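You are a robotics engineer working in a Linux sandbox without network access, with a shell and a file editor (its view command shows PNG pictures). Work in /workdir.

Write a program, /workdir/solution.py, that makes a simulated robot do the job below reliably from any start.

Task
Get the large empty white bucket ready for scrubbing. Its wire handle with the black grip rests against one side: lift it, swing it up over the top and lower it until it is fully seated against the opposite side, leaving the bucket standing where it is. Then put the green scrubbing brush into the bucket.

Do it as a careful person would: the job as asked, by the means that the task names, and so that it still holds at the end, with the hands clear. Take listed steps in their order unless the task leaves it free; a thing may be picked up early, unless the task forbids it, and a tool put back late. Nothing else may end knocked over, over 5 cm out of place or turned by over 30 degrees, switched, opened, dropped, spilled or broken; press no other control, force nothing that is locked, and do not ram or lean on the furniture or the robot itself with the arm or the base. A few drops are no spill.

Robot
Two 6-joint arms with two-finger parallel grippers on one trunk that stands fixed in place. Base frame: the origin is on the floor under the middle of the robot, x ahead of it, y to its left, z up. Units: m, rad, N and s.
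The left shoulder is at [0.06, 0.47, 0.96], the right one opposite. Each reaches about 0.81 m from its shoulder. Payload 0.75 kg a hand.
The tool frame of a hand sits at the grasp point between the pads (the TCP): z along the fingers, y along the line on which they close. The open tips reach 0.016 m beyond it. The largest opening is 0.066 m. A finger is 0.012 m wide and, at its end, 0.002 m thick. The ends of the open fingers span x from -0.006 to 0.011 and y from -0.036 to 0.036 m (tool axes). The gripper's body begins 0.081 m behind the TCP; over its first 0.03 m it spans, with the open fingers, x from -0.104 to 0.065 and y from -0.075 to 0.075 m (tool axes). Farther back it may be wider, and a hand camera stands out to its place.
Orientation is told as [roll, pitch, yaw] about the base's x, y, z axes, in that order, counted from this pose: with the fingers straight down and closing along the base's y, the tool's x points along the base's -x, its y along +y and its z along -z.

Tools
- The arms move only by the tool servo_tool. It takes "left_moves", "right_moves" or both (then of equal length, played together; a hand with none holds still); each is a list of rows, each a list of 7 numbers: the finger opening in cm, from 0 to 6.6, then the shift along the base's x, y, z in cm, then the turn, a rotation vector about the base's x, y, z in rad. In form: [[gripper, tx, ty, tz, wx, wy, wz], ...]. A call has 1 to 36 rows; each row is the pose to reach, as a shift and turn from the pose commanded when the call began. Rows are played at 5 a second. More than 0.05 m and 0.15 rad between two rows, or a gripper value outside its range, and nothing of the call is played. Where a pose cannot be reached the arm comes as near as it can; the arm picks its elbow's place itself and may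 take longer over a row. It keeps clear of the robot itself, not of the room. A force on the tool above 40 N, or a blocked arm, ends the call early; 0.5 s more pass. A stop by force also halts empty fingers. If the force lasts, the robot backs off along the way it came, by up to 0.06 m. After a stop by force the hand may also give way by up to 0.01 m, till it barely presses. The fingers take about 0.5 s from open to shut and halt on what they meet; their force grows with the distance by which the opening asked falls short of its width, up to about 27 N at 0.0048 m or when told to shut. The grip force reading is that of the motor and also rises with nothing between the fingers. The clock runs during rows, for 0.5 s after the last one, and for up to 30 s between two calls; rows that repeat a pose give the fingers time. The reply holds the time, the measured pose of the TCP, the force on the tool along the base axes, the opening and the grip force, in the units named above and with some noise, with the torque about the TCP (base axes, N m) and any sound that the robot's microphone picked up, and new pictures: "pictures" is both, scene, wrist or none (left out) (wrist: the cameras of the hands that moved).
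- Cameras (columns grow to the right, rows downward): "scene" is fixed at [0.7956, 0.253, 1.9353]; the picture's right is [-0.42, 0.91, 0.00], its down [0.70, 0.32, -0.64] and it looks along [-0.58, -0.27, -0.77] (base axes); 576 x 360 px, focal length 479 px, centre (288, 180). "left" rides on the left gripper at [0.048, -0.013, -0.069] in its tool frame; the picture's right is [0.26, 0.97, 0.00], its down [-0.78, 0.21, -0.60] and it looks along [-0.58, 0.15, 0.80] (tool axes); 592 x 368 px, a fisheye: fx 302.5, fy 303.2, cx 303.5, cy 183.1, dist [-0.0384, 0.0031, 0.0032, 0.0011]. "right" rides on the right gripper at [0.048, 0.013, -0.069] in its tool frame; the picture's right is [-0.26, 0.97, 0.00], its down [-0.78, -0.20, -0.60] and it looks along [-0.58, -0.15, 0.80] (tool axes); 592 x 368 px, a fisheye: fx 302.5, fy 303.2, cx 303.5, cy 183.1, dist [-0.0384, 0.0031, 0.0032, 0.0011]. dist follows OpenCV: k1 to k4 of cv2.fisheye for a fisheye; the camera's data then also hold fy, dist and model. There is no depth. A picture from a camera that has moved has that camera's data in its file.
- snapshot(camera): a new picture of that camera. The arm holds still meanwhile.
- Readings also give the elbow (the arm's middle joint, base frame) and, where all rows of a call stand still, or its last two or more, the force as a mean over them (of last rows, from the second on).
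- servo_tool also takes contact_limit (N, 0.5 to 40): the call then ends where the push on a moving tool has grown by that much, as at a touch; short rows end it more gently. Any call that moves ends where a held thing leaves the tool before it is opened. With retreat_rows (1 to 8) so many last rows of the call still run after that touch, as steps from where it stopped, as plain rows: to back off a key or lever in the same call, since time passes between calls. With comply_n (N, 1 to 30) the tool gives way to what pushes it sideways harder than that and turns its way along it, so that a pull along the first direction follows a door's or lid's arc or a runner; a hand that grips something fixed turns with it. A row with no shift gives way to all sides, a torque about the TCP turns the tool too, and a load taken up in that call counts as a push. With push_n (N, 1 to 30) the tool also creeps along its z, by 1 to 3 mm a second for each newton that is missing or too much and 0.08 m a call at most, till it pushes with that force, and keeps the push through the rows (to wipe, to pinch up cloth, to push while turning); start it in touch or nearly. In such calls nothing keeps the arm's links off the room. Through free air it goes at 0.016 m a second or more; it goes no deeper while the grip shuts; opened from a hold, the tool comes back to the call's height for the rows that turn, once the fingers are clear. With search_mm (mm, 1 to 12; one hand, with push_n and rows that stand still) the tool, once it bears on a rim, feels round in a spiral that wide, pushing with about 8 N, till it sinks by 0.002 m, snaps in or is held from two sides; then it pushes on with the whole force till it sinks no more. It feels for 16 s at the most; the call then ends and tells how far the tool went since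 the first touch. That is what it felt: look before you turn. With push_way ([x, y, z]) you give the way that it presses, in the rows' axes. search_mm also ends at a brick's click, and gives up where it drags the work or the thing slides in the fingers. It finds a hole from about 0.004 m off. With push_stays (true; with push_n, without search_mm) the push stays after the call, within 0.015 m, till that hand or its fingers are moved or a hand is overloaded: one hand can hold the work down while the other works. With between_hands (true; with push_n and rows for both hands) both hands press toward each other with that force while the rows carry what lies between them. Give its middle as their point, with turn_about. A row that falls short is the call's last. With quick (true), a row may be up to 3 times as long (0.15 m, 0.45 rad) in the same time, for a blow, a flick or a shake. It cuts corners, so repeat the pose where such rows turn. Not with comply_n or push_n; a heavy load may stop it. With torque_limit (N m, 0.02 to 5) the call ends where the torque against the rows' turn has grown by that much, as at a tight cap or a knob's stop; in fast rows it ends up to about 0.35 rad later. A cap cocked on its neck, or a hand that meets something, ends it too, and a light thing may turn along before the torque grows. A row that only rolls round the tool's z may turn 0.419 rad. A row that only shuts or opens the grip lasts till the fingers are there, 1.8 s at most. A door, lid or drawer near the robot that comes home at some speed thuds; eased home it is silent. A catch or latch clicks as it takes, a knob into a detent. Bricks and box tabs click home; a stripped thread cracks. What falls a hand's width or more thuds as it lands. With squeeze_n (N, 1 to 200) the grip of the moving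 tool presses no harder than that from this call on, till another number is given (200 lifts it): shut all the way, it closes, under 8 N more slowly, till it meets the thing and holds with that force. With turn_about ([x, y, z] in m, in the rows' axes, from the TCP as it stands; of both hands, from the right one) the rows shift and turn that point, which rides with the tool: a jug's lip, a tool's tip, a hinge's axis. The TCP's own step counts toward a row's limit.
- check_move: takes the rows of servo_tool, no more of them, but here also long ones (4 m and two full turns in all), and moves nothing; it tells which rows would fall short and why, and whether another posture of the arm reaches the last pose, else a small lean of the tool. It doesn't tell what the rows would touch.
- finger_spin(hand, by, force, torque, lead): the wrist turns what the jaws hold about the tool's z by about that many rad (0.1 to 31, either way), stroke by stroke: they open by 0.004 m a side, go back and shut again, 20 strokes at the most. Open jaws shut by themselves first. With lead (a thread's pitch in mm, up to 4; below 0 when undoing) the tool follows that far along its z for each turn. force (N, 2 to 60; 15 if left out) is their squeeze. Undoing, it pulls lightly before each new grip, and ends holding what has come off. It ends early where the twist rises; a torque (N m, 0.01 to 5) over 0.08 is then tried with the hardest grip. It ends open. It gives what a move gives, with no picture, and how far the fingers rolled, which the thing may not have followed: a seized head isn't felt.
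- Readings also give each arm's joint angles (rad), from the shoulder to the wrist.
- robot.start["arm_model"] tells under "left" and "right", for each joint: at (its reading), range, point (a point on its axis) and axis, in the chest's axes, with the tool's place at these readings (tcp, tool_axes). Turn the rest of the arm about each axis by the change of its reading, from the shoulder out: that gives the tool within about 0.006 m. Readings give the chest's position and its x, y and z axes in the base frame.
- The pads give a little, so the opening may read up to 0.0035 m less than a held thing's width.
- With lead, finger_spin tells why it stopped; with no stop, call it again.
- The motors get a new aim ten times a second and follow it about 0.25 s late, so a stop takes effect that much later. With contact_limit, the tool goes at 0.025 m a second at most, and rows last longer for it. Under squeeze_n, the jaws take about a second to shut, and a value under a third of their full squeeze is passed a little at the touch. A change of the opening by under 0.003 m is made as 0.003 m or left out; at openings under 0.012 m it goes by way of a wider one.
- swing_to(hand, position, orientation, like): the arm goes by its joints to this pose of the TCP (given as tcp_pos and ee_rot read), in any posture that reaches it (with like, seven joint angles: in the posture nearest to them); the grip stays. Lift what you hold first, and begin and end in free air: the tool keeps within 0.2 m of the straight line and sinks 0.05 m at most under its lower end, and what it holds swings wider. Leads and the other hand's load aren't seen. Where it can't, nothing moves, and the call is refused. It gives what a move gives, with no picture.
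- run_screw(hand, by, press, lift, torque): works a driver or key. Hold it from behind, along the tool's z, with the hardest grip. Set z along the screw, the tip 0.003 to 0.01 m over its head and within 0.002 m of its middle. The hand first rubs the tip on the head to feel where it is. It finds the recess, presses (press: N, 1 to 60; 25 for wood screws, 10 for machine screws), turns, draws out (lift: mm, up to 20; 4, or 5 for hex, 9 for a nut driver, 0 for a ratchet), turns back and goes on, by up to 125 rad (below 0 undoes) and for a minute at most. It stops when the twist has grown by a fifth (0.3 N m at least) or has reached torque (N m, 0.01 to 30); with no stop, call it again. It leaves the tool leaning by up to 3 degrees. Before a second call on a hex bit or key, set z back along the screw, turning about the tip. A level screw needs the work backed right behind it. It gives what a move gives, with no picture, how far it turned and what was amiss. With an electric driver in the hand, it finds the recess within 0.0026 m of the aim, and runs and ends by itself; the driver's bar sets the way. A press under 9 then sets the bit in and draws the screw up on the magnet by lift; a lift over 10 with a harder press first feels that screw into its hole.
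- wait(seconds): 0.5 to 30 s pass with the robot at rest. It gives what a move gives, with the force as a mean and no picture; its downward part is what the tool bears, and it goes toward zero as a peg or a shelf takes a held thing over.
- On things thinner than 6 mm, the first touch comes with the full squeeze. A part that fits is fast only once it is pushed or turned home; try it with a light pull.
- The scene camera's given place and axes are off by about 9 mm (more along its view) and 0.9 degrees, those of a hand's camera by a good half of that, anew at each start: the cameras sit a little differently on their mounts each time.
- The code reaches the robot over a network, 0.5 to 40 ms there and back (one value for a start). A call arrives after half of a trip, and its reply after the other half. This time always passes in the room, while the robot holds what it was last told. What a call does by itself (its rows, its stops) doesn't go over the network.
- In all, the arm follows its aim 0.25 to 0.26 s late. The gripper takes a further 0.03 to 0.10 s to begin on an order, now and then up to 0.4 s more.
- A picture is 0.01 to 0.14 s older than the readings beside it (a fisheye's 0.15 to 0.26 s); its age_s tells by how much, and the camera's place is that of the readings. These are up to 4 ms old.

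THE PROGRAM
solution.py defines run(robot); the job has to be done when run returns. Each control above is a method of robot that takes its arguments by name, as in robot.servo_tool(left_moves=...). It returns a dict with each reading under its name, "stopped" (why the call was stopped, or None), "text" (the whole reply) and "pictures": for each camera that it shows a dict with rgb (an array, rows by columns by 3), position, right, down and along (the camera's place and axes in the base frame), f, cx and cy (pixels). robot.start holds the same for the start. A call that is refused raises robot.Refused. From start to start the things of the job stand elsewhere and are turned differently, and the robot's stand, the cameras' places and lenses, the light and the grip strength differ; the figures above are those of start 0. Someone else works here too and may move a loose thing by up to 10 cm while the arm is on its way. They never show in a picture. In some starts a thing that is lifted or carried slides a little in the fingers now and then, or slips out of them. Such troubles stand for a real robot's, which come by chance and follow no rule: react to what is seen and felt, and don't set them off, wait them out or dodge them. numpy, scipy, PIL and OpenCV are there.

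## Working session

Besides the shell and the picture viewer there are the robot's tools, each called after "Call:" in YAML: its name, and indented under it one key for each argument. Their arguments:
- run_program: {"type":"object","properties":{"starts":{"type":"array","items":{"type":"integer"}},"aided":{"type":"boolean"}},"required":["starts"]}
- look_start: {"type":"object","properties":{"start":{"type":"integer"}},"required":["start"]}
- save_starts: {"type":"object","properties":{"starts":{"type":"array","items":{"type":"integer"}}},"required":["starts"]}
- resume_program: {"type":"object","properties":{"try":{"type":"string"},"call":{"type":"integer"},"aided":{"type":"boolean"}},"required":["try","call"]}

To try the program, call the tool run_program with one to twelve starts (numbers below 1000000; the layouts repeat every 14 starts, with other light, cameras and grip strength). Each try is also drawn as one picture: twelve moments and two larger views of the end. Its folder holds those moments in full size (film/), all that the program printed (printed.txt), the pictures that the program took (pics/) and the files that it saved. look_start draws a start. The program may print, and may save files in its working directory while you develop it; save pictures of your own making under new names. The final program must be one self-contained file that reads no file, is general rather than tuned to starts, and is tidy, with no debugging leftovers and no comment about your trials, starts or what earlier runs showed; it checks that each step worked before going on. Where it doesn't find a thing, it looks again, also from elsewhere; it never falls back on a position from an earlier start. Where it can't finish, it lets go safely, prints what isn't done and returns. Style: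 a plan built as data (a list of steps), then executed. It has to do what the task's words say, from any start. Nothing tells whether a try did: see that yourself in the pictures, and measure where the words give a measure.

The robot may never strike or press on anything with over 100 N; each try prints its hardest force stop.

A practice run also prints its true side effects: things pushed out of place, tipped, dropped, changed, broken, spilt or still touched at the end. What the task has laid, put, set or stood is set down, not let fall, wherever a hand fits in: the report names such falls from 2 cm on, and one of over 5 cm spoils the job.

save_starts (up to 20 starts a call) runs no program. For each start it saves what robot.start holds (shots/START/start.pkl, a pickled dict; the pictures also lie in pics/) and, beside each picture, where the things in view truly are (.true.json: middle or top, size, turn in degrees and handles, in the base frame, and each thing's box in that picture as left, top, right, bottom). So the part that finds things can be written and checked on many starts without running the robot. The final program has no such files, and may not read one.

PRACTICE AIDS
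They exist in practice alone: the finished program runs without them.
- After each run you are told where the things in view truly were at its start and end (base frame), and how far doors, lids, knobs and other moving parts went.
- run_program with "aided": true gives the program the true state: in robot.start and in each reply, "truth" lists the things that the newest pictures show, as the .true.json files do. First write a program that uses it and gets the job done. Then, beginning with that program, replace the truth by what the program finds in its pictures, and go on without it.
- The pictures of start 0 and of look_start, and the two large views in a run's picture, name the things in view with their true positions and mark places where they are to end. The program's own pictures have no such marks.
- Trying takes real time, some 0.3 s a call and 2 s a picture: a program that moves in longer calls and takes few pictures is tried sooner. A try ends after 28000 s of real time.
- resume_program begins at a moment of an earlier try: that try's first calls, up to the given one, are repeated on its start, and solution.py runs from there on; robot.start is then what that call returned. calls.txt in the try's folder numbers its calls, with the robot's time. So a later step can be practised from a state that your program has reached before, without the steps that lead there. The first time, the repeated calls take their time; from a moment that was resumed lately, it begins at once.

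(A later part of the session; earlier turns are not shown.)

View /workdir/dev/m_scene_0.png

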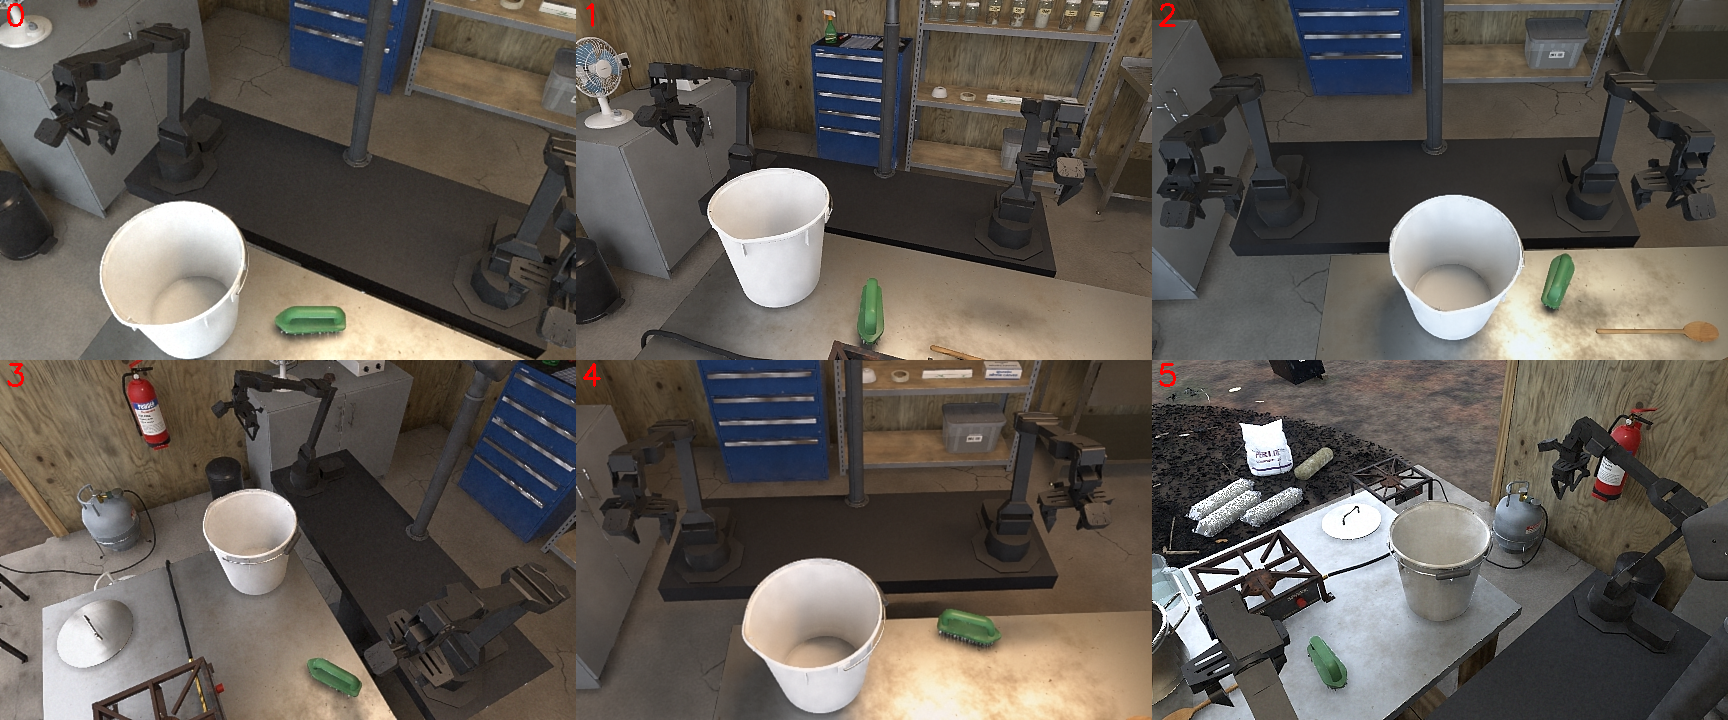

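View /workdir/dev/m_scene_1.png

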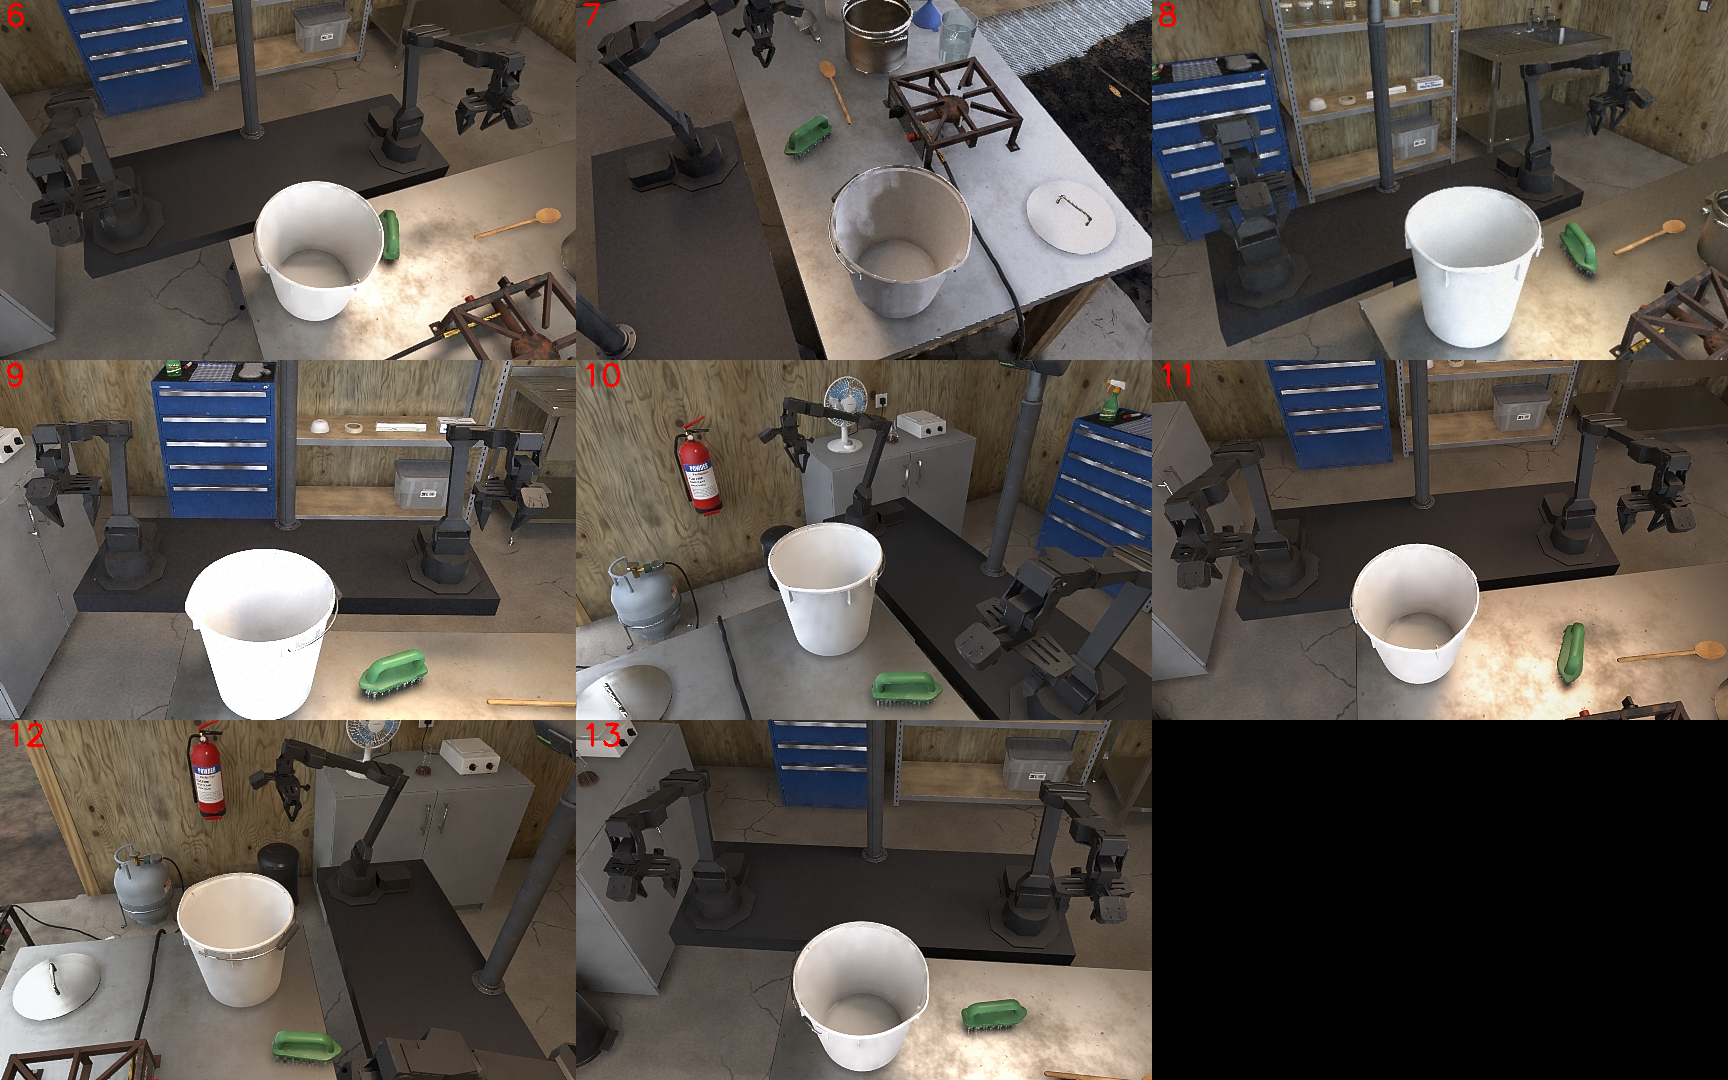

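```bash
cd /workdir; cat > dev/crop.py <<'E'
import cv2,json,numpy as np,sys
ims=[]
for s in [0,3,4,5,7,9,12,13]:
    im=cv2.imread(f'shots/{s}/pics/000_scene.png')
    t=[t for t in json.load(open(f'shots/{s}/pics/000_scene.true.json'))['things'] if t['name']=='bucket'][0]
    b=t['box']; cx=(b[0]+b[2])/2; cy=(b[1]+b[3])/2; h=max(b[2]-b[0],b[3]-b[1])/2+10
    k=450/(2*h)
    M=np.array([[k,0,225-k*cx],[0,k,225-k*cy]])
    c=cv2.warpAffine(im,M,(450,450),flags=cv2.INTER_CUBIC)
    cv2.putText(c,str(s),(5,25),0,1,(0,0,255),2)
    ims.append(c)
cv2.imwrite('dev/c.png',np.vstack([np.hstack(ims[:4]),np.hstack(ims[4:])]))
E
python3 dev/crop.py
```

```text
(no output)
```

View /workdir/dev/c.png

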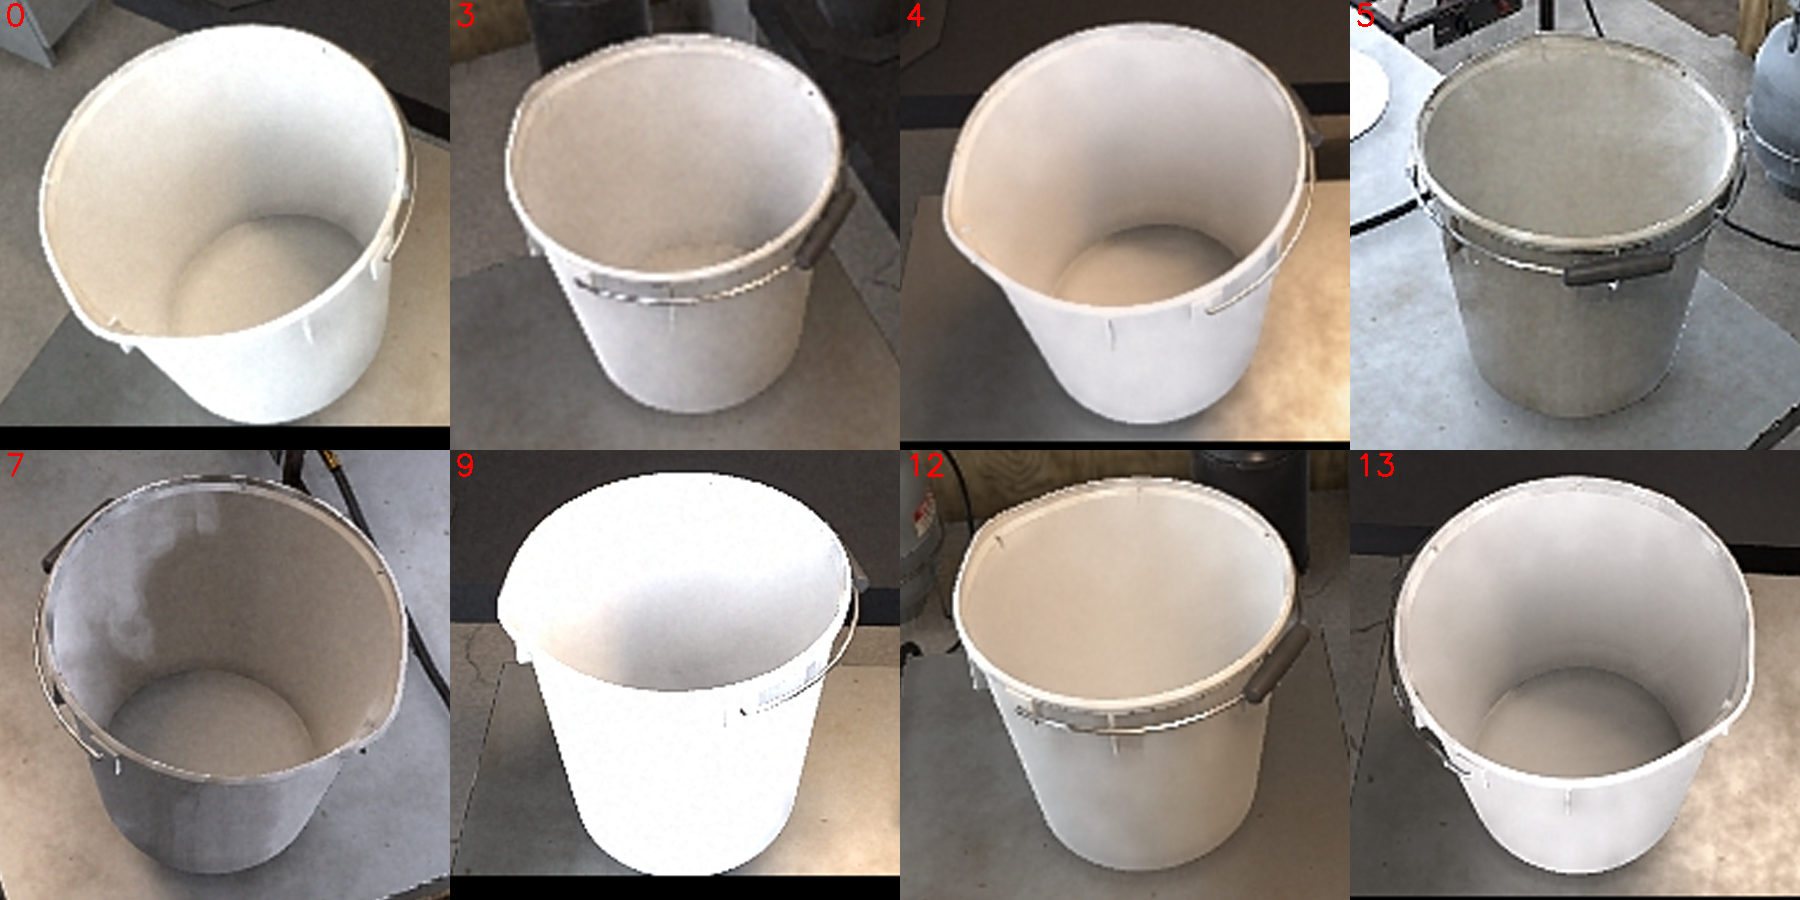

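```bash
cd /workdir; python3 -c "
import cv2
im=cv2.imread('dev/m_left_0.png'); im2=cv2.imread('dev/m_right_0.png')
import numpy as np
cv2.imwrite('dev/c.png',cv2.resize(np.vstack([im,im2[:368]]),None,fx=0.85,fy=0.85,interpolation=cv2.INTER_AREA))
"; for s in 1 2 3 4; do cat shots/$s/pics/000_left.json; echo;  cat shots/$s/pics/000_right.json; echo; done
```

```text
{"position": [0.2531, 0.4565, 1.2273], "right": [-0.2571, 0.9664, 0.0034], "down": [0.7804, 0.2056, 0.5905], "along": [0.57, 0.1544, -0.8071], "f": 302.5, "cx": 303.5, "cy": 183.1, "fy": 303.2, "dist": [-0.0384, 0.0031, 0.0032, 0.0011], "model": "fisheye", "age_s": 0.248}
{"position": [0.2539, -0.4569, 1.228], "right": [0.257, 0.9664, -0.0034], "down": [0.7789, -0.2051, 0.5926], "along": [0.572, -0.155, -0.8055], "f": 302.5, "cx": 303.5, "cy": 183.1, "fy": 303.2, "dist": [-0.0384, 0.0031, 0.0032, 0.0011], "model": "fisheye", "age_s": 0.213}
{"position": [0.2535, 0.4576, 1.2278], "right": [-0.2581, 0.9662, 0.0015], "down": [0.7784, 0.207, 0.5926], "along": [0.5722, 0.1542, -0.8055], "f": 302.5, "cx": 303.5, "cy": 183.1, "fy": 303.2, "dist": [-0.0384, 0.0031, 0.0032, 0.0011], "model": "fisheye", "age_s": 0.191}
{"position": [0.252, -0.4575, 1.2282], "right": [0.2549, 0.967, -0.0006], "down": [0.7785, -0.2049, 0.5933], "along": [0.5736, -0.1517, -0.805], "f": 302.5, "cx": 303.5, "cy": 183.1, "fy": 303.2, "dist": [-0.0384, 0.0031, 0.0032, 0.0011], "model": "fisheye", "age_s": 0.225}
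{"position": [0.2527, 0.4571, 1.2277], "right": [-0.2562, 0.9666, 0.0022], "down": [0.7794, 0.2053, 0.592], "along": [0.5718, 0.1533, -0.806], "f": 302.5, "cx": 303.5, "cy": 183.1, "fy": 303.2, "dist": [-0.0384, 0.0031, 0.0032, 0.0011], "model": "fisheye", "age_s": 0.179}
{"position": [0.2533, -0.4582, 1.228], "right": [0.2556, 0.9668, -0.0022], "down": [0.7785, -0.2046, 0.5934], "along": [0.5732, -0.1534, -0.805], "f": 302.5, "cx": 303.5, "cy": 183.1, "fy": 303.2, "dist": [-0.0384, 0.0031, 0.0032, 0.0011], "model": "fisheye", "age_s": 0.176}
{"position": [0.2529, 0.4569, 1.228], "right": [-0.2571, 0.9663, 0.0028], "down": [0.7789, 0.2055, 0.5925], "along": [0.572, 0.1546, -0.8055], "f": 302.5, "cx": 303.5, "cy": 183.1, "fy": 303.2, "dist": [-0.0384, 0.0031, 0.0032, 0.0011], "model": "fisheye", "age_s": 0.204}
{"position": [0.253, -0.4582, 1.2281], "right": [0.2532, 0.9674, 0.0006], "down": [0.7799, -0.2045, 0.5917], "along": [0.5724, -0.1494, -0.8062], "f": 302.5, "cx": 303.5, "cy": 183.1, "fy": 303.2, "dist": [-0.0384, 0.0031, 0.0032, 0.0011], "model": "fisheye", "age_s": 0.242}
```

View /workdir/dev/c.png

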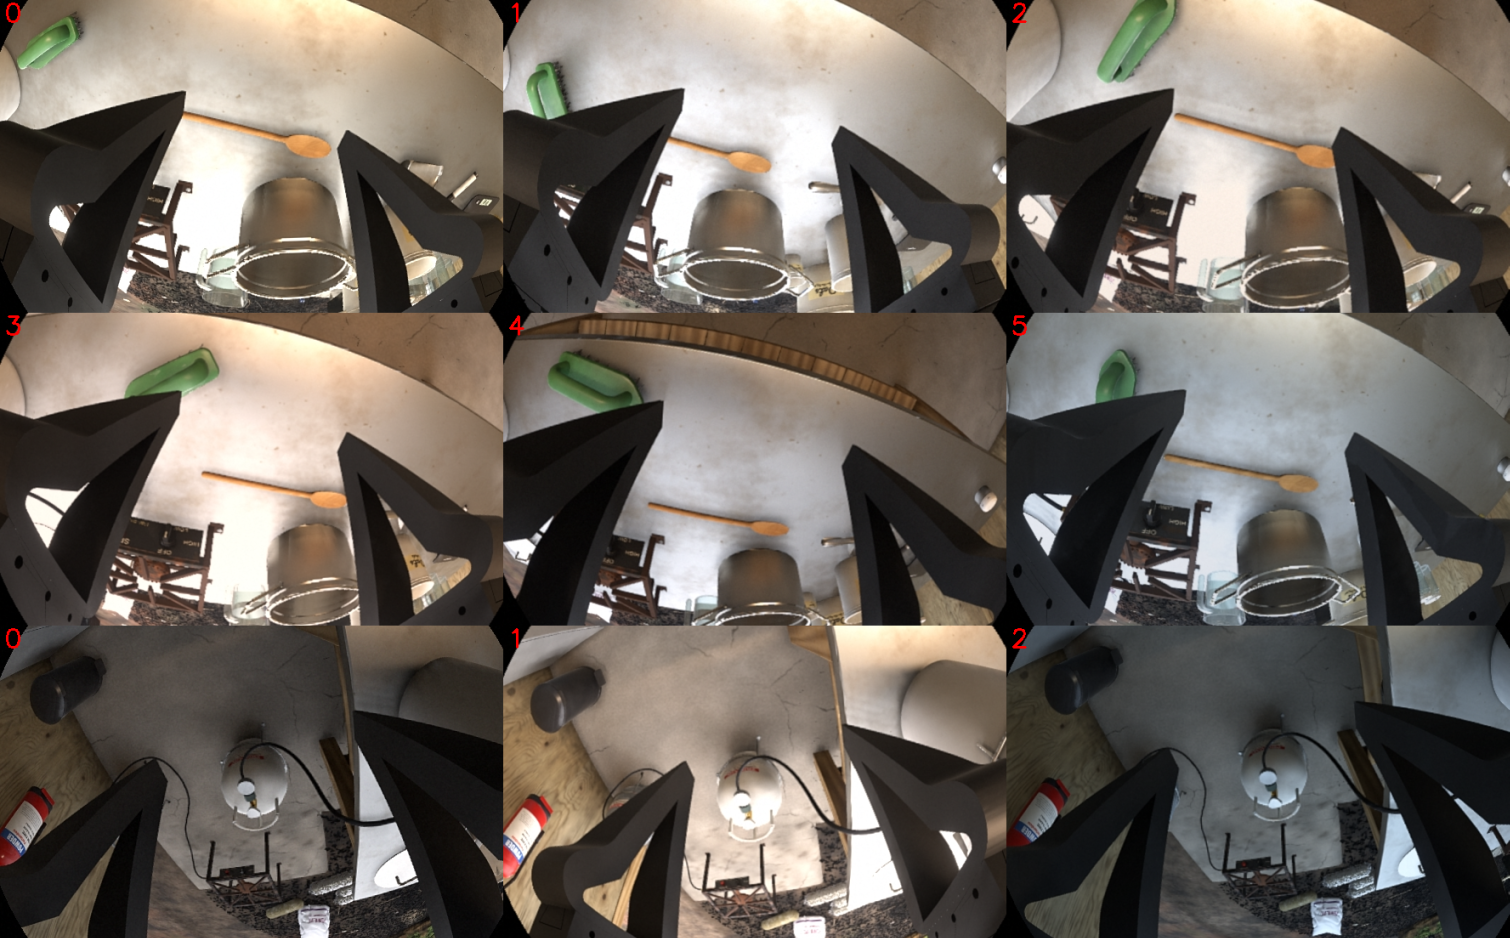

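```bash
cd /workdir; cat > dev/lib0.py <<'E'
import numpy as np, cv2, pickle
from scipy.spatial.transform import Rotation as Rot
SIDE={'left':1.0,'right':-1.0}
L1,L2,L3,BEND=0.30585,0.3,0.2,0.19595
LO=np.array([-3.054,-1.815,0.035,-3.054,-1.8326,-3.054]); HI=np.array([3.054,1.2217,3.1067,3.054,2.199,3.054])
DOWN=np.diag([-1.,1,-1]); UP=np.array([0,0,1.])
def unit(v): v=np.asarray(v,float); return v/np.linalg.norm(v)
def rx(a): c,s=np.cos(a),np.sin(a); return np.array([[1,0,0],[0,c,-s],[0,s,c]])
def ry(a): c,s=np.cos(a),np.sin(a); return np.array([[c,0,s],[0,1,0],[-s,0,c]])
def rz(a): c,s=np.cos(a),np.sin(a); return np.array([[c,-s,0],[s,c,0],[0,0,1]])
def expm(w): return Rot.from_rotvec(w).as_matrix()
def logm(R): return Rot.from_matrix(R).as_rotvec()
def shoulder(h): return np.array([0.06,0.47*SIDE[h],0.96])
def fk(h,q,full=False):
    S=shoulder(h); R=rz(q[0]); E=S+R@ry(q[1]+BEND)@UP*L1
    R=R@ry(q[1]+q[2]); W=E+R[:,2]*L2; R=R@rz(q[3])@ry(q[4])@rz(q[5])
    return (W+R[:,2]*L3,R,E,W) if full else (W+R[:,2]*L3,R)
def ik(h,p,R):
    W=p-R[:,2]*L3-shoulder(h); D=np.linalg.norm(W)
    if D>L1+L2-0.002 or D<0.1: return []
    q0=np.arctan2(W[1],W[0]); lean=np.arctan2(np.hypot(W[0],W[1]),W[2])
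    q1=lean-np.arccos((L1*L1+D*D-L2*L2)/(2*L1*D))-BEND
    q2=np.pi-np.arccos((L1*L1+L2*L2-D*D)/(2*L1*L2))+BEND
    M=(rz(q0)@ry(q1+q2)).T@R; out=[]
    for s in (1,-1):
        q=np.array([q0,q1,q2,np.arctan2(s*M[1,2],s*M[0,2]),s*np.arccos(np.clip(M[2,2],-1,1)),np.arctan2(s*M[2,1],-s*M[2,0])])
        if (q>LO+0.05).all() and (q<HI-0.05).all(): out.append(q)
    return out
def joints(h,r):
    q=np.array(r[h+'_joint angles'])[[0,1,3,4,5,6]]
    return q*np.array([-1,1,1,-1,1,-1]) if h=='left' else q
def pose(h,r): return np.array(r[h+'_tcp_pos']),Rot.from_euler('xyz',r[h+'_ee_rot']).as_matrix()@DOWN
CAMP={'left':np.array([0.048,-0.013,-0.069]),'right':np.array([0.048,0.013,-0.069])}
def _cr(s):
    a=unit([-0.577,0.153*s,0.802]); r=unit([0.256*s,0.967,0]); r=unit(r-a*(a@r)); return np.c_[r,np.cross(a,r),a]
CAMR={'left':_cr(1),'right':_cr(-1)}
def frame(z,y):
    z=unit(z); y=unit(y-z*(z@y)); return np.c_[np.cross(y,z),y,z]
class Arms:
    def __init__(s,robot):
        s.robot=robot; s.r=robot.start; s.cmd={h:pose(h,s.r) for h in SIDE}; s.grip={h:s.r[h+'_finger_gap']*100 for h in SIDE}; s.log=[]
        s.grip={h:min(6.6,max(0,g)) for h,g in s.grip.items()}
    def play(s,h,poses,grip=None,**kw):
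        if grip is not None: s.grip[h]=grip
        while poses:
            p0,R0=s.cmd[h]; n=0; rows=[]
            for p,R in poses[:36]:
                w=logm(R@R0.T)
                if np.linalg.norm(w)>2.6: break
                rows.append([float(v) for v in [s.grip[h],*((p-p0)*100),*w]])
            s.r=s.robot.servo_tool(**{h+'_moves':rows},**kw)
            s.cmd[h]=poses[len(rows)-1]; poses=poses[len(rows):]
            s.log.append((h,s.cmd[h],{k:v for k,v in s.r.items() if k!='pictures'}))
            if s.r['stopped']:
                print('STOP',s.r['text']); s.cmd[h]=pose(h,s.r); return False
        return True
    def line(s,h,p,R=None,step=0.03,turn=0.1,hold=1,**kw):
        p0,R0=s.cmd[h]; R=R0 if R is None else R; w=logm(R@R0.T)
        n=int(max(1,np.ceil(np.linalg.norm(p-p0)/step),np.ceil(np.linalg.norm(w)/turn)))
        return s.play(h,[(p0+(p-p0)*t,expm(w*t)@R0) for t in np.arange(1,n+1)/n]+[(p,R)]*hold,**kw)
    def jmove(s,h,q,**kw):
        qm=joints(h,s.r); c=ik(h,*s.cmd[h]); q0=min(c,key=lambda x:abs(x-qm).sum()) if c else qm
        n=2
        while True:
            P=[fk(h,q0+(q-q0)*t) for t in np.arange(0,n+1)/n]
            if all(np.linalg.norm(a[0]-b[0])<0.04 and np.linalg.norm(logm(a[1]@b[1].T))<0.13 for a,b in zip(P,P[1:])): break
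            n+=1
        return s.play(h,P[1:]+P[-1:],**kw)
    def shot(s,cam,tag=''):
        r=s.robot.snapshot(camera=cam); s.r=r
        s.log.append(('shot',cam,tag,r)); return r['pictures'][cam]
    def save(s,name='log.pkl'): pickle.dump(s.log,open(name,'wb'))
def truth(r,name):
    t=r['truth']; t=t['things'] if isinstance(t,dict) else t
    return [x for x in t if x['name']==name][0]
GRIPBOX=np.array([[x,y,z] for x in(-0.104,-0.02,0.065) for y in(-0.075,0,0.075) for z in(-0.081,-0.14)]+[[0,y,z] for y in(-0.036,0.036) for z in (0.016,-0.03)]+[[0,0,-0.2]])
def clearance(h,q,c):
    p,R,E,W=fk(h,q,True); P=np.vstack([p+GRIPBOX@R.T]); A=E+(W-E)*np.linspace(0,1,7)[:,None]
    def d(P):
        a=np.hypot(P[:,0]-c[0],P[:,1]-c[1])-0.155; b=P[:,2]-1.125
        return np.minimum(np.hypot(np.maximum(a,0),np.maximum(b,0))+np.minimum(np.maximum(a,b),0),np.minimum(P[:,2]-0.96,np.hypot(P[:,0]+0.1,P[:,1])-0.1)).min()
    return min(d(P),d(A)-0.035)
def look_q(h,campos,target,q0,c):
    best=None; a=unit(target-campos)
    for roll in np.arange(0,6.28,0.1):
        F=frame(a,np.array([np.cos(1.1),np.sin(1.1),0.3]))@rz(roll)@rx(-0.12)
        R=F@CAMR[h].T; p=campos-R@CAMP[h]
        for q in ik(h,p,R):
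            if abs(q[4])<0.3: continue
            cl=min(clearance(h,q0+(q-q0)*t,c) for t in np.linspace(0.1,1,8))
            if cl<0.02: continue
            cost=abs(q-q0).sum()+3*(q[4]*q0[4]<0)
            if best is None or cost<best[0]: best=(cost,q)
    return None if best is None else best[1]
E
cat > dev/e1.py <<'E'
def run(robot):
    A=Arms(robot); print(robot.start['truth'])
    b=truth(robot.start,'bucket'); c=np.array(b['centre']); c[2]=1.105
    ya=np.radians(b['yaw']-90); u=np.array([np.cos(ya),np.sin(ya),0]); v=np.cross(UP,u)
    def P(az,r,z): az=np.radians(az); return c+r*(np.cos(az)*u+np.sin(az)*v)+z*UP
    for h,views in (('right',[((50,.25,.3),(0,0,0)),((50,.12,.24),(0,0,0)),((0,.0,.2),(0,0.01,0)),((0,.2,.2),(0,.1,0)),((0,.27,.1),(0,.12,0)),((0,.29,.0),(0,.12,0)),((45,.29,.02),(45,.12,0)),((45,.16,.16),(45,.14,0)),((90,.16,.16),(90,.14,0)),((90,.29,.02),(90,.12,0)),((125,.29,.04),(135,.12,0)),((135,.2,.15),(150,.12,0)),((70,.42,.05),(0,0,-.1)),((50,.25,.3),(0,0,0))]),):
        qh=joints(h,A.r)
        for cp,tg in views:
            q=look_q(h,P(*cp),P(*tg),joints(h,A.r),c)
            print(cp,None if q is None else q.round(2))
            if q is None: continue
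            A.jmove(h,q); print('  err',(joints(h,A.r)-q).round(3),(pose(h,A.r)[0]-A.cmd[h][0]).round(4),A.r[h+'_contact_force'])
            A.shot(h,str(cp))
        A.jmove(h,qh)
    h='left'; bb=truth(robot.start,'scrubbing brush'); bc=np.array(bb['centre'])
    for d in [(0,.1,.25),(-.02,.03,.2),(-.1,.12,.18),(.08,.14,.16),(-.14,.03,.16)]:
        q=look_q(h,bc+np.array(d),bc,joints(h,A.r),c)
        print(d,None if q is None else q.round(2))
        if q is None: continue
        A.jmove(h,q); A.shot(h,str(d))
    print(A.r['text'])
    A.save()
E
cat dev/lib0.py dev/e1.py > solution.py
cat > dev/t.py <<'E'
exec(open('dev/lib0.py').read())
r=pickle.load(open('shots/0/start.pkl','rb'))
for h in SIDE:
    q=joints(h,r); p,R=fk(h,q); p2,R2=pose(h,r); print(p-p2,logm(R@R2.T),ik(h,p2,R2),q)
    pic=r['pictures'][h]; print(R2.T@(pic['position']-p2), (R2.T@np.c_[pic['right'],pic['down'],pic['along']]).round(4), CAMR[h].round(4))
E
python3 dev/t.py
```

```text
[-4.72914385e-04 -9.83362232e-05 -1.15662107e-04] [8.17612713e-05 4.00859341e-04 3.50850950e-04] [array([ 0.00246877, -0.33563785,  1.58343426, -0.00208099,  1.90080445,
        0.00379432])] [ 0.002 -0.337  1.585 -0.002  1.901  0.003]
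[ 0.04746255 -0.01263289 -0.06944434] [[ 2.571e-01 -7.754e-01 -5.766e-01]
 [ 9.664e-01  2.058e-01  1.542e-01]
 [-9.000e-04 -5.970e-01  8.023e-01]] [[ 2.561e-01 -7.755e-01 -5.771e-01]
 [ 9.667e-01  2.053e-01  1.530e-01]
 [-2.000e-04 -5.971e-01  8.022e-01]]
[-0.00036534  0.00045886  0.0001506 ] [-0.00010508  0.00040659  0.00264902] [array([ 1.10375242e-09, -3.36268776e-01,  1.58290734e+00,  2.11346100e-03,
        1.89995341e+00,  6.83168721e-04])] [ 0.002 -0.337  1.583  0.002  1.901  0.   ]
[ 0.0480474   0.01323869 -0.06933429] [[-0.2551 -0.7768 -0.5757]
 [ 0.9669 -0.2042 -0.153 ]
 [ 0.0013 -0.5958  0.8032]] [[-2.561e-01 -7.755e-01 -5.771e-01]
 [ 9.667e-01 -2.053e-01 -1.530e-01]
 [ 2.000e-04 -5.971e-01  8.022e-01]]
```

Call:
run_program:
  starts: [0]
  aided: true

```text
start 0: the program crashed; ended at 3 s after 2 calls; force stops 0; side effects: none; picture: runs/003_start0/film.png
truly, at the start (base frame, m): bucket handle middle [0.325, -0.165, 1.098], turned to 93.0 degrees (shut 93.0, open -93.0); scrubbing brush middle [0.365, 0.089, 0.902], turned -65.0 degrees; bucket middle [0.458, -0.17, 0.992], turned -92.0 degrees; wooden spoon middle [0.481, 0.48, 0.868], turned 88.0 degrees
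truly, at the end (base frame, m): bucket handle middle [0.325, -0.165, 1.098], turned to 93.0 degrees (shut 93.0, open -93.0); scrubbing brush middle [0.365, 0.089, 0.902], turned -65.0 degrees; bucket middle [0.458, -0.17, 0.992], turned -92.0 degrees; wooden spoon middle [0.481, 0.48, 0.868], turned 88.0 degrees; bench burner knob middle [0.632, 0.278, 0.923], turned to 0.0 degrees (shut 0.0, open 160.0)
truly, parts that move: bucket handle turns from 93 (shut) to -93 (open) degrees: 93 at the start, 93 to 93 on the way, 93 at the end; bench burner knob turns from 0 (shut) to 160 (open) degrees: 0 at the start, 0 to 0 on the way, 0 at the end
[{'name': 'bucket handle', 'centre': [0.325, -0.165, 1.098], 'handles': [[0.312, -0.164, 1.097]], 'moves': 'turns', 'axis': [-0.04, -1.0, 0.0], 'pivot': [0.458, -0.17, 1.105], 'now': 93.0, 'shut_open': [93.0, -93.0]}, {'name': 'scrubbing brush', 'centre': [0.365, 0.089, 0.902], 'size': [0.163, 0.063, 0.084], 'yaw': -65.0, 'tilt': 0, 'foot_top_z': [0.86, 0.944], 'handles': [[0.361, 0.098, 0.935]]}, {'name': 'bucket', 'centre': [0.458, -0.17, 0.992], 'size': [0.28, 0.276, 0.265], 'yaw': -92.0, 'tilt': 0, 'foot_top_z': [0.86, 1.125]}, {'name': 'wooden spoon', 'centre': [0.481, 0.48, 0.868], 'size': [0.299, 0.048, 0.016], 'yaw': 88.0, 'tilt': 0, 'foot_top_z': [0.86, 0.876], 'handles': [[0.478, 0.421, 0.866]]}]
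(50, 0.25, 0.3) [-0.07 -0.16  1.07  1.05  1.87  1.1 ]
  err [ 0.003  0.002 -0.012 -0.012  0.011  0.01 ] [-0.0012 -0.0006  0.0002] [-11.2, 1.0, -15.5]
Traceback (most recent call last):
  File "solution.py", line 103, in run
    q=look_q(h,P(*cp),P(*tg),joints(h,A.r),c)
                             ~~~~~~^^^^^^^
  File "solution.py", line 30, in joints
    q=np.array(r[h+'_joint angles'])[[0,1,3,4,5,6]]
               ~^^^^^^^^^^^^^^^^^^^
KeyError: 'right_joint angles'
```

```bash
cd /workdir; python3 - <<'E'
s=open('dev/lib0.py').read()
s=s.replace("r=s.robot.snapshot(camera=cam); s.r=r\n        s.log.append(('shot',cam,tag,r))","r=s.robot.snapshot(camera=cam); s.r={**s.r,**r}\n        s.log.append(('shot',cam,tag,s.r))")
s=s.replace("s.r=s.robot.servo_tool(**{h+'_moves':rows},**kw)","s.r={**s.r,**s.robot.servo_tool(**{h+'_moves':rows},**kw)}")
open('dev/lib0.py','w').write(s)
E
sed -i "s/; print(robot.start\['truth'\])//" dev/e1.py
cat dev/lib0.py dev/e1.py > solution.py; ls runs/003_start0 runs/003_start0/pics; cat runs/003_start0/calls.txt
```

```text
runs/003_start0:
calls.txt
film
film.png
pics
printed.txt
solution.py

runs/003_start0/pics:
000_left.json
000_left.png
000_right.json
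000_right.png
000_scene.json
000_scene.png
002_right.json
002_right.png
1 3.0 s servo_tool
2 3.0 s snapshot
```

Call:
run_program:
  starts: [0]
  aided: true

```text
start 0: the program ran to its end; ended at 70 s after 43 calls; force stops 1, the hardest at 54 N; side effects: bucket was pushed out of place; picture: runs/004_start0/film.png
truly, at the start (base frame, m): bucket handle middle [0.325, -0.165, 1.098], turned to 93.0 degrees (shut 93.0, open -93.0); scrubbing brush middle [0.365, 0.089, 0.902], turned -65.0 degrees; bucket middle [0.458, -0.17, 0.992], turned -92.0 degrees; wooden spoon middle [0.481, 0.48, 0.868], turned 88.0 degrees
truly, at the end (base frame, m): bucket handle middle [0.445, -0.272, 1.098], turned to 93.0 degrees (shut 93.0, open -93.0); scrubbing brush middle [0.365, 0.089, 0.902], turned -65.0 degrees; bucket middle [0.573, -0.307, 0.992], turned -105.0 degrees; bench burner spark button middle [0.634, 0.17, 0.923], slid to -0.0 (shut 0.0, open 0.006)
truly, parts that move: bucket handle turns from 93 (shut) to -93 (open) degrees: 93 at the start, 93 to 93 on the way, 93 at the end; bench burner knob turns from 0 (shut) to 160 (open) degrees: 0 at the start, 0 to 0 on the way, 0 at the end; bench burner spark button slides from 0 (shut) to 6 (open) mm: -0 at the start, -0 to -0 on the way, -0 at the end
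 [5.3, 15.6, 9.3]
(0, 0.29, 0.0) [ 1.51  0.12  1.67 -1.12  1.8   0.83]
  err [ 0.001 -0.005 -0.003  0.002 -0.006 -0.014] [-0.0005  0.001   0.0019] [1.7, 1.2, 5.0]
(45, 0.29, 0.02) [ 0.94 -0.79  2.37  2.3  -0.73  2.96]
  err [ 0.418  0.077  0.114 -0.727  0.049 -0.003] [-0.0576  0.0963  0.0152] [6.4, 9.1, 2.9]
(45, 0.16, 0.16) [ 0.62 -0.42  1.71 -0.03  1.21  2.98]
  err [ 0.52  -0.253  0.635  1.158 -1.576  0.073] [-0.0772  0.0949  0.0319] [-5.3, -5.0, -4.1]
(90, 0.16, 0.16) [ 0.55  0.04  1.19  2.78 -1.61  0.8 ]
  err [ 0.59  -0.703  1.156 -1.655  1.235  2.252] [-0.1818  0.134   0.0308] [-1.2, -9.8, -5.9]
(90, 0.29, 0.02) [-0.22 -0.14  1.92 -1.96 -1.26  0.23]
STOP time: 33.7
left_tcp_pos: [0.3002, 0.4699, 1.158]
left_ee_rot: [-0.005, 0.007, 0.0]
left_contact_force: [0.1, -0.8, 0.8]
left_ft_torque: [0.06, 0.0, 0.01]
left_finger_gap: 0.066
left_grip_force: 0.1
left_joint angles: [-0.003, -0.337, 0.0, 1.585, 0.005, 1.901, -0.003]
left_elbow: [0.0171, 0.4701, 1.2629]
right_tcp_pos: [0.3217, -0.1533, 1.1462]
right_ee_rot: [1.248, 0.41, -2.154]
right_contact_force: [-1.0, 0.4, -2.1]
right_ft_torque: [-0.04, -0.04, -0.26]
right_finger_gap: 0.0628
right_grip_force: 0.0
right_joint angles: [1.351, 0.182, 0.0, 1.524, 1.899, -1.749, 0.628]
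right_elbow: [0.0851, -0.3601, 1.2442]
right joints allow a turn about the tool's z of: [2.443, -3.665]
chest position: [0.0002, 0.0, 0.9601]
chest axes: [[1.0, 0.0, -0.0001], [0.0, 1.0, 0.0001], [0.0001, -0.0001, 1.0]]
stops so far: 1, the hardest at 54 N
stopped in row 16 (right hand): the force on the tool passed its limit at 54 N (the readings are from after the stop); the commanded pose is now the measured one
  err [ 1.57   0.326 -0.396  3.861 -0.488  0.4  ] [0. 0. 0.] [-1.0, 0.4, -2.1]
(125, 0.29, 0.04) None
(135, 0.2, 0.15) [ 0.22  0.53  0.48  0.41  1.66 -3.  ]
  err [ 0.558 -0.167  0.506  1.346 -1.688  1.182] [-0.041   0.2572  0.1439] [-9.0, -8.2, 4.3]
(70, 0.42, 0.05) [-0.53 -0.28  1.78  0.71  1.79 -1.78]
  err [ 1.665  0.439 -0.947  1.327 -3.611  0.123] [0.0383 0.2703 0.1759] [-6.3, -16.1, -17.0]
(50, 0.25, 0.3) [ 0.9  -0.25  1.01  2.58 -1.75  1.4 ]
  err [-0.097 -0.018  0.391  0.481  0.583 -2.362] [ 0.0272  0.117  -0.0833] [7.0, 9.9, 12.2]
(0, 0.1, 0.25) [-0.54  0.44  1.03 -0.6   1.91 -0.32]
(-0.02, 0.03, 0.2) [-0.7   0.52  1.03 -0.44  1.77 -0.59]
(-0.1, 0.12, 0.18) [-0.7  -0.04  1.8  -0.4   1.17 -0.01]
(0.08, 0.14, 0.16) [-0.58  0.18  1.57 -0.32  1.17  2.23]
(-0.14, 0.03, 0.16) [-1.07  0.13  1.61 -3.   -1.24  2.43]
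taken
```

```bash
cd /workdir; head -14 runs/004_start0/printed.txt; cat runs/004_start0/calls.txt | head -24; python3 - <<'E'
import pickle,numpy as np
L=pickle.load(open('runs/004_start0/log.pkl','rb'))
for i,e in enumerate(L):
    if e[0]!='shot' and 10<i<18:
        t=e[2]['text'].split('\n'); print(i,e[1][0].round(3),[l for l in t if not l.startswith('left') and not l.startswith('chest')])
print(L[1][3].keys())
E
```

```text
(50, 0.25, 0.3) [-0.07 -0.16  1.07  1.05  1.87  1.1 ]
  err [ 0.006  0.    -0.01  -0.019  0.009  0.012] [-0.0016 -0.0005 -0.0001] [-11.2, 1.0, -15.2]
(50, 0.12, 0.24) [0.25 0.08 0.98 0.78 1.69 1.34]
  err [ 0.01   0.005 -0.004 -0.018  0.006  0.007] [-0.0003  0.0011 -0.0032] [-13.8, -6.3, -15.0]
(0, 0.0, 0.2) [0.53 0.37 0.57 0.28 1.78 2.49]
  err [ 0.003  0.016 -0.021 -0.005  0.023  0.002] [-0.0003 -0.0004 -0.0026] [-18.1, -12.1, -19.6]
(0, 0.2, 0.2) [0.8  0.05 0.95 0.19 1.84 1.31]
  err [ 0.003  0.041 -0.022 -0.011  0.013  0.009] [ 0.0066  0.0058 -0.009 ] [13.2, 13.5, 15.1]
(0, 0.27, 0.1) [ 1.24  0.    1.29 -0.49  1.77  0.76]
  err [ 0.006  0.032 -0.004 -0.004  0.006  0.006] [ 0.0004  0.0063 -0.0094] [5.3, 15.6, 9.3]
(0, 0.29, 0.0) [ 1.51  0.12  1.67 -1.12  1.8   0.83]
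  err [ 0.001 -0.005 -0.003  0.002 -0.006 -0.014] [-0.0005  0.001   0.0019] [1.7, 1.2, 5.0]
(45, 0.29, 0.02) [ 0.94 -0.79  2.37  2.3  -0.73  2.96]
  err [ 0.418  0.077  0.114 -0.727  0.049 -0.003] [-0.0576  0.0963  0.0152] [6.4, 9.1, 2.9]
1 3.1 s servo_tool
2 3.1 s snapshot
3 4.7 s servo_tool
4 4.7 s snapshot
5 7.1 s servo_tool
6 7.1 s snapshot
7 10.1 s servo_tool
8 10.1 s snapshot
9 12.7 s servo_tool
10 12.7 s snapshot
11 14.9 s servo_tool
12 14.9 s snapshot
13 20.2 s servo_tool
14 23.5 s servo_tool
15 25.8 s servo_tool
16 25.8 s snapshot
17 27.3 s servo_tool
18 27.3 s snapshot
19 28.1 s servo_tool
20 28.1 s snapshot
21 30.1 s servo_tool
22 33.7 s servo_tool
23 33.7 s snapshot
24 39.2 s servo_tool
12 [ 0.141 -0.062  1.102] ['time: 20.2', 'right_tcp_pos: [0.1395, -0.0598, 1.0922]', 'right_ee_rot: [0.648, 0.588, -0.614]', 'right_contact_force: [5.0, 12.6, 4.6]', 'right_ft_torque: [-0.31, -0.02, 0.14]', 'right_finger_gap: 0.066', 'right_grip_force: 0.0', 'right_joint angles: [1.265, -0.274, 0.0, 1.979, 0.401, 0.658, 1.861]', 'right_elbow: [0.053, -0.493, 1.2651]', "right joints allow a turn about the tool's z of: [1.222, -4.887]"]
13 [ 0.303 -0.212  1.197] ['time: 23.5', 'right_tcp_pos: [0.2457, -0.1119, 1.2089]', 'right_ee_rot: [-1.407, 0.993, 2.808]', 'right_contact_force: [5.8, 9.8, 4.3]', 'right_ft_torque: [-0.17, 0.05, 0.29]', 'right_finger_gap: 0.066', 'right_grip_force: 0.0', 'right_joint angles: [1.086, -0.51, 0.0, 2.162, 1.07, 0.016, 2.641]', 'right_elbow: [0.0159, -0.554, 1.251]', 'right hand out of reach, approached as far as the arm can: row 14 (row 14: joint 6 at its end (1 is at the shoulder); short by 0.015 m and 0.14 rad)', "right joints allow a turn about the tool's z of: [1.222, -6.283]"]
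14 [ 0.304 -0.306  1.122] ['time: 25.8', 'right_tcp_pos: [0.2462, -0.2092, 1.1368]', 'right_ee_rot: [-1.409, 0.295, 2.281]', 'right_contact_force: [6.4, 9.1, 2.9]', 'right_ft_torque: [-0.04, -0.05, 0.35]', 'right_finger_gap: 0.066', 'right_grip_force: 0.1', 'right_joint angles: [1.356, -0.714, 0.0, 2.48, 1.578, -0.684, 2.962]', 'right_elbow: [0.0281, -0.6178, 1.226]', "right joints allow a turn about the tool's z of: [0.0, -5.934]"]
16 [ 0.341 -0.276  1.18 ] ['time: 27.3', 'right_tcp_pos: [0.2637, -0.1813, 1.2119]', 'right_ee_rot: [-1.637, 0.54, 2.348]', 'right_contact_force: [-5.3, -5.0, -4.1]', 'right_ft_torque: [0.06, 0.07, -0.11]', 'right_finger_gap: 0.066', 'right_grip_force: 0.1', 'right_joint angles: [1.143, -0.67, 0.0, 2.346, 1.124, -0.37, 3.056]', 'right_elbow: [0.002, -0.5972, 1.2322]', 'right hand out of reach, approached as far as the arm can: row 4 (row 4: joint 6 at its end (1 is at the shoulder); short by 0.023 m and 0.122 rad)', "right joints allow a turn about the tool's z of: [0.0, -6.109]"]
dict_keys(['stopped', 'text', 'time', 'left_tcp_pos', 'left_ee_rot', 'left_contact_force', 'left_ft_torque', 'left_finger_gap', 'left_grip_force', 'left_joint angles', 'left_elbow', 'right_tcp_pos', 'right_ee_rot', 'right_contact_force', 'right_ft_torque', 'right_finger_gap', 'right_grip_force', 'right_joint angles', 'right_elbow', 'chest position', 'chest axes', 'truth', 'pictures', 'arm_model', "right joints allow a turn about the tool's z of", 'taken'])
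```

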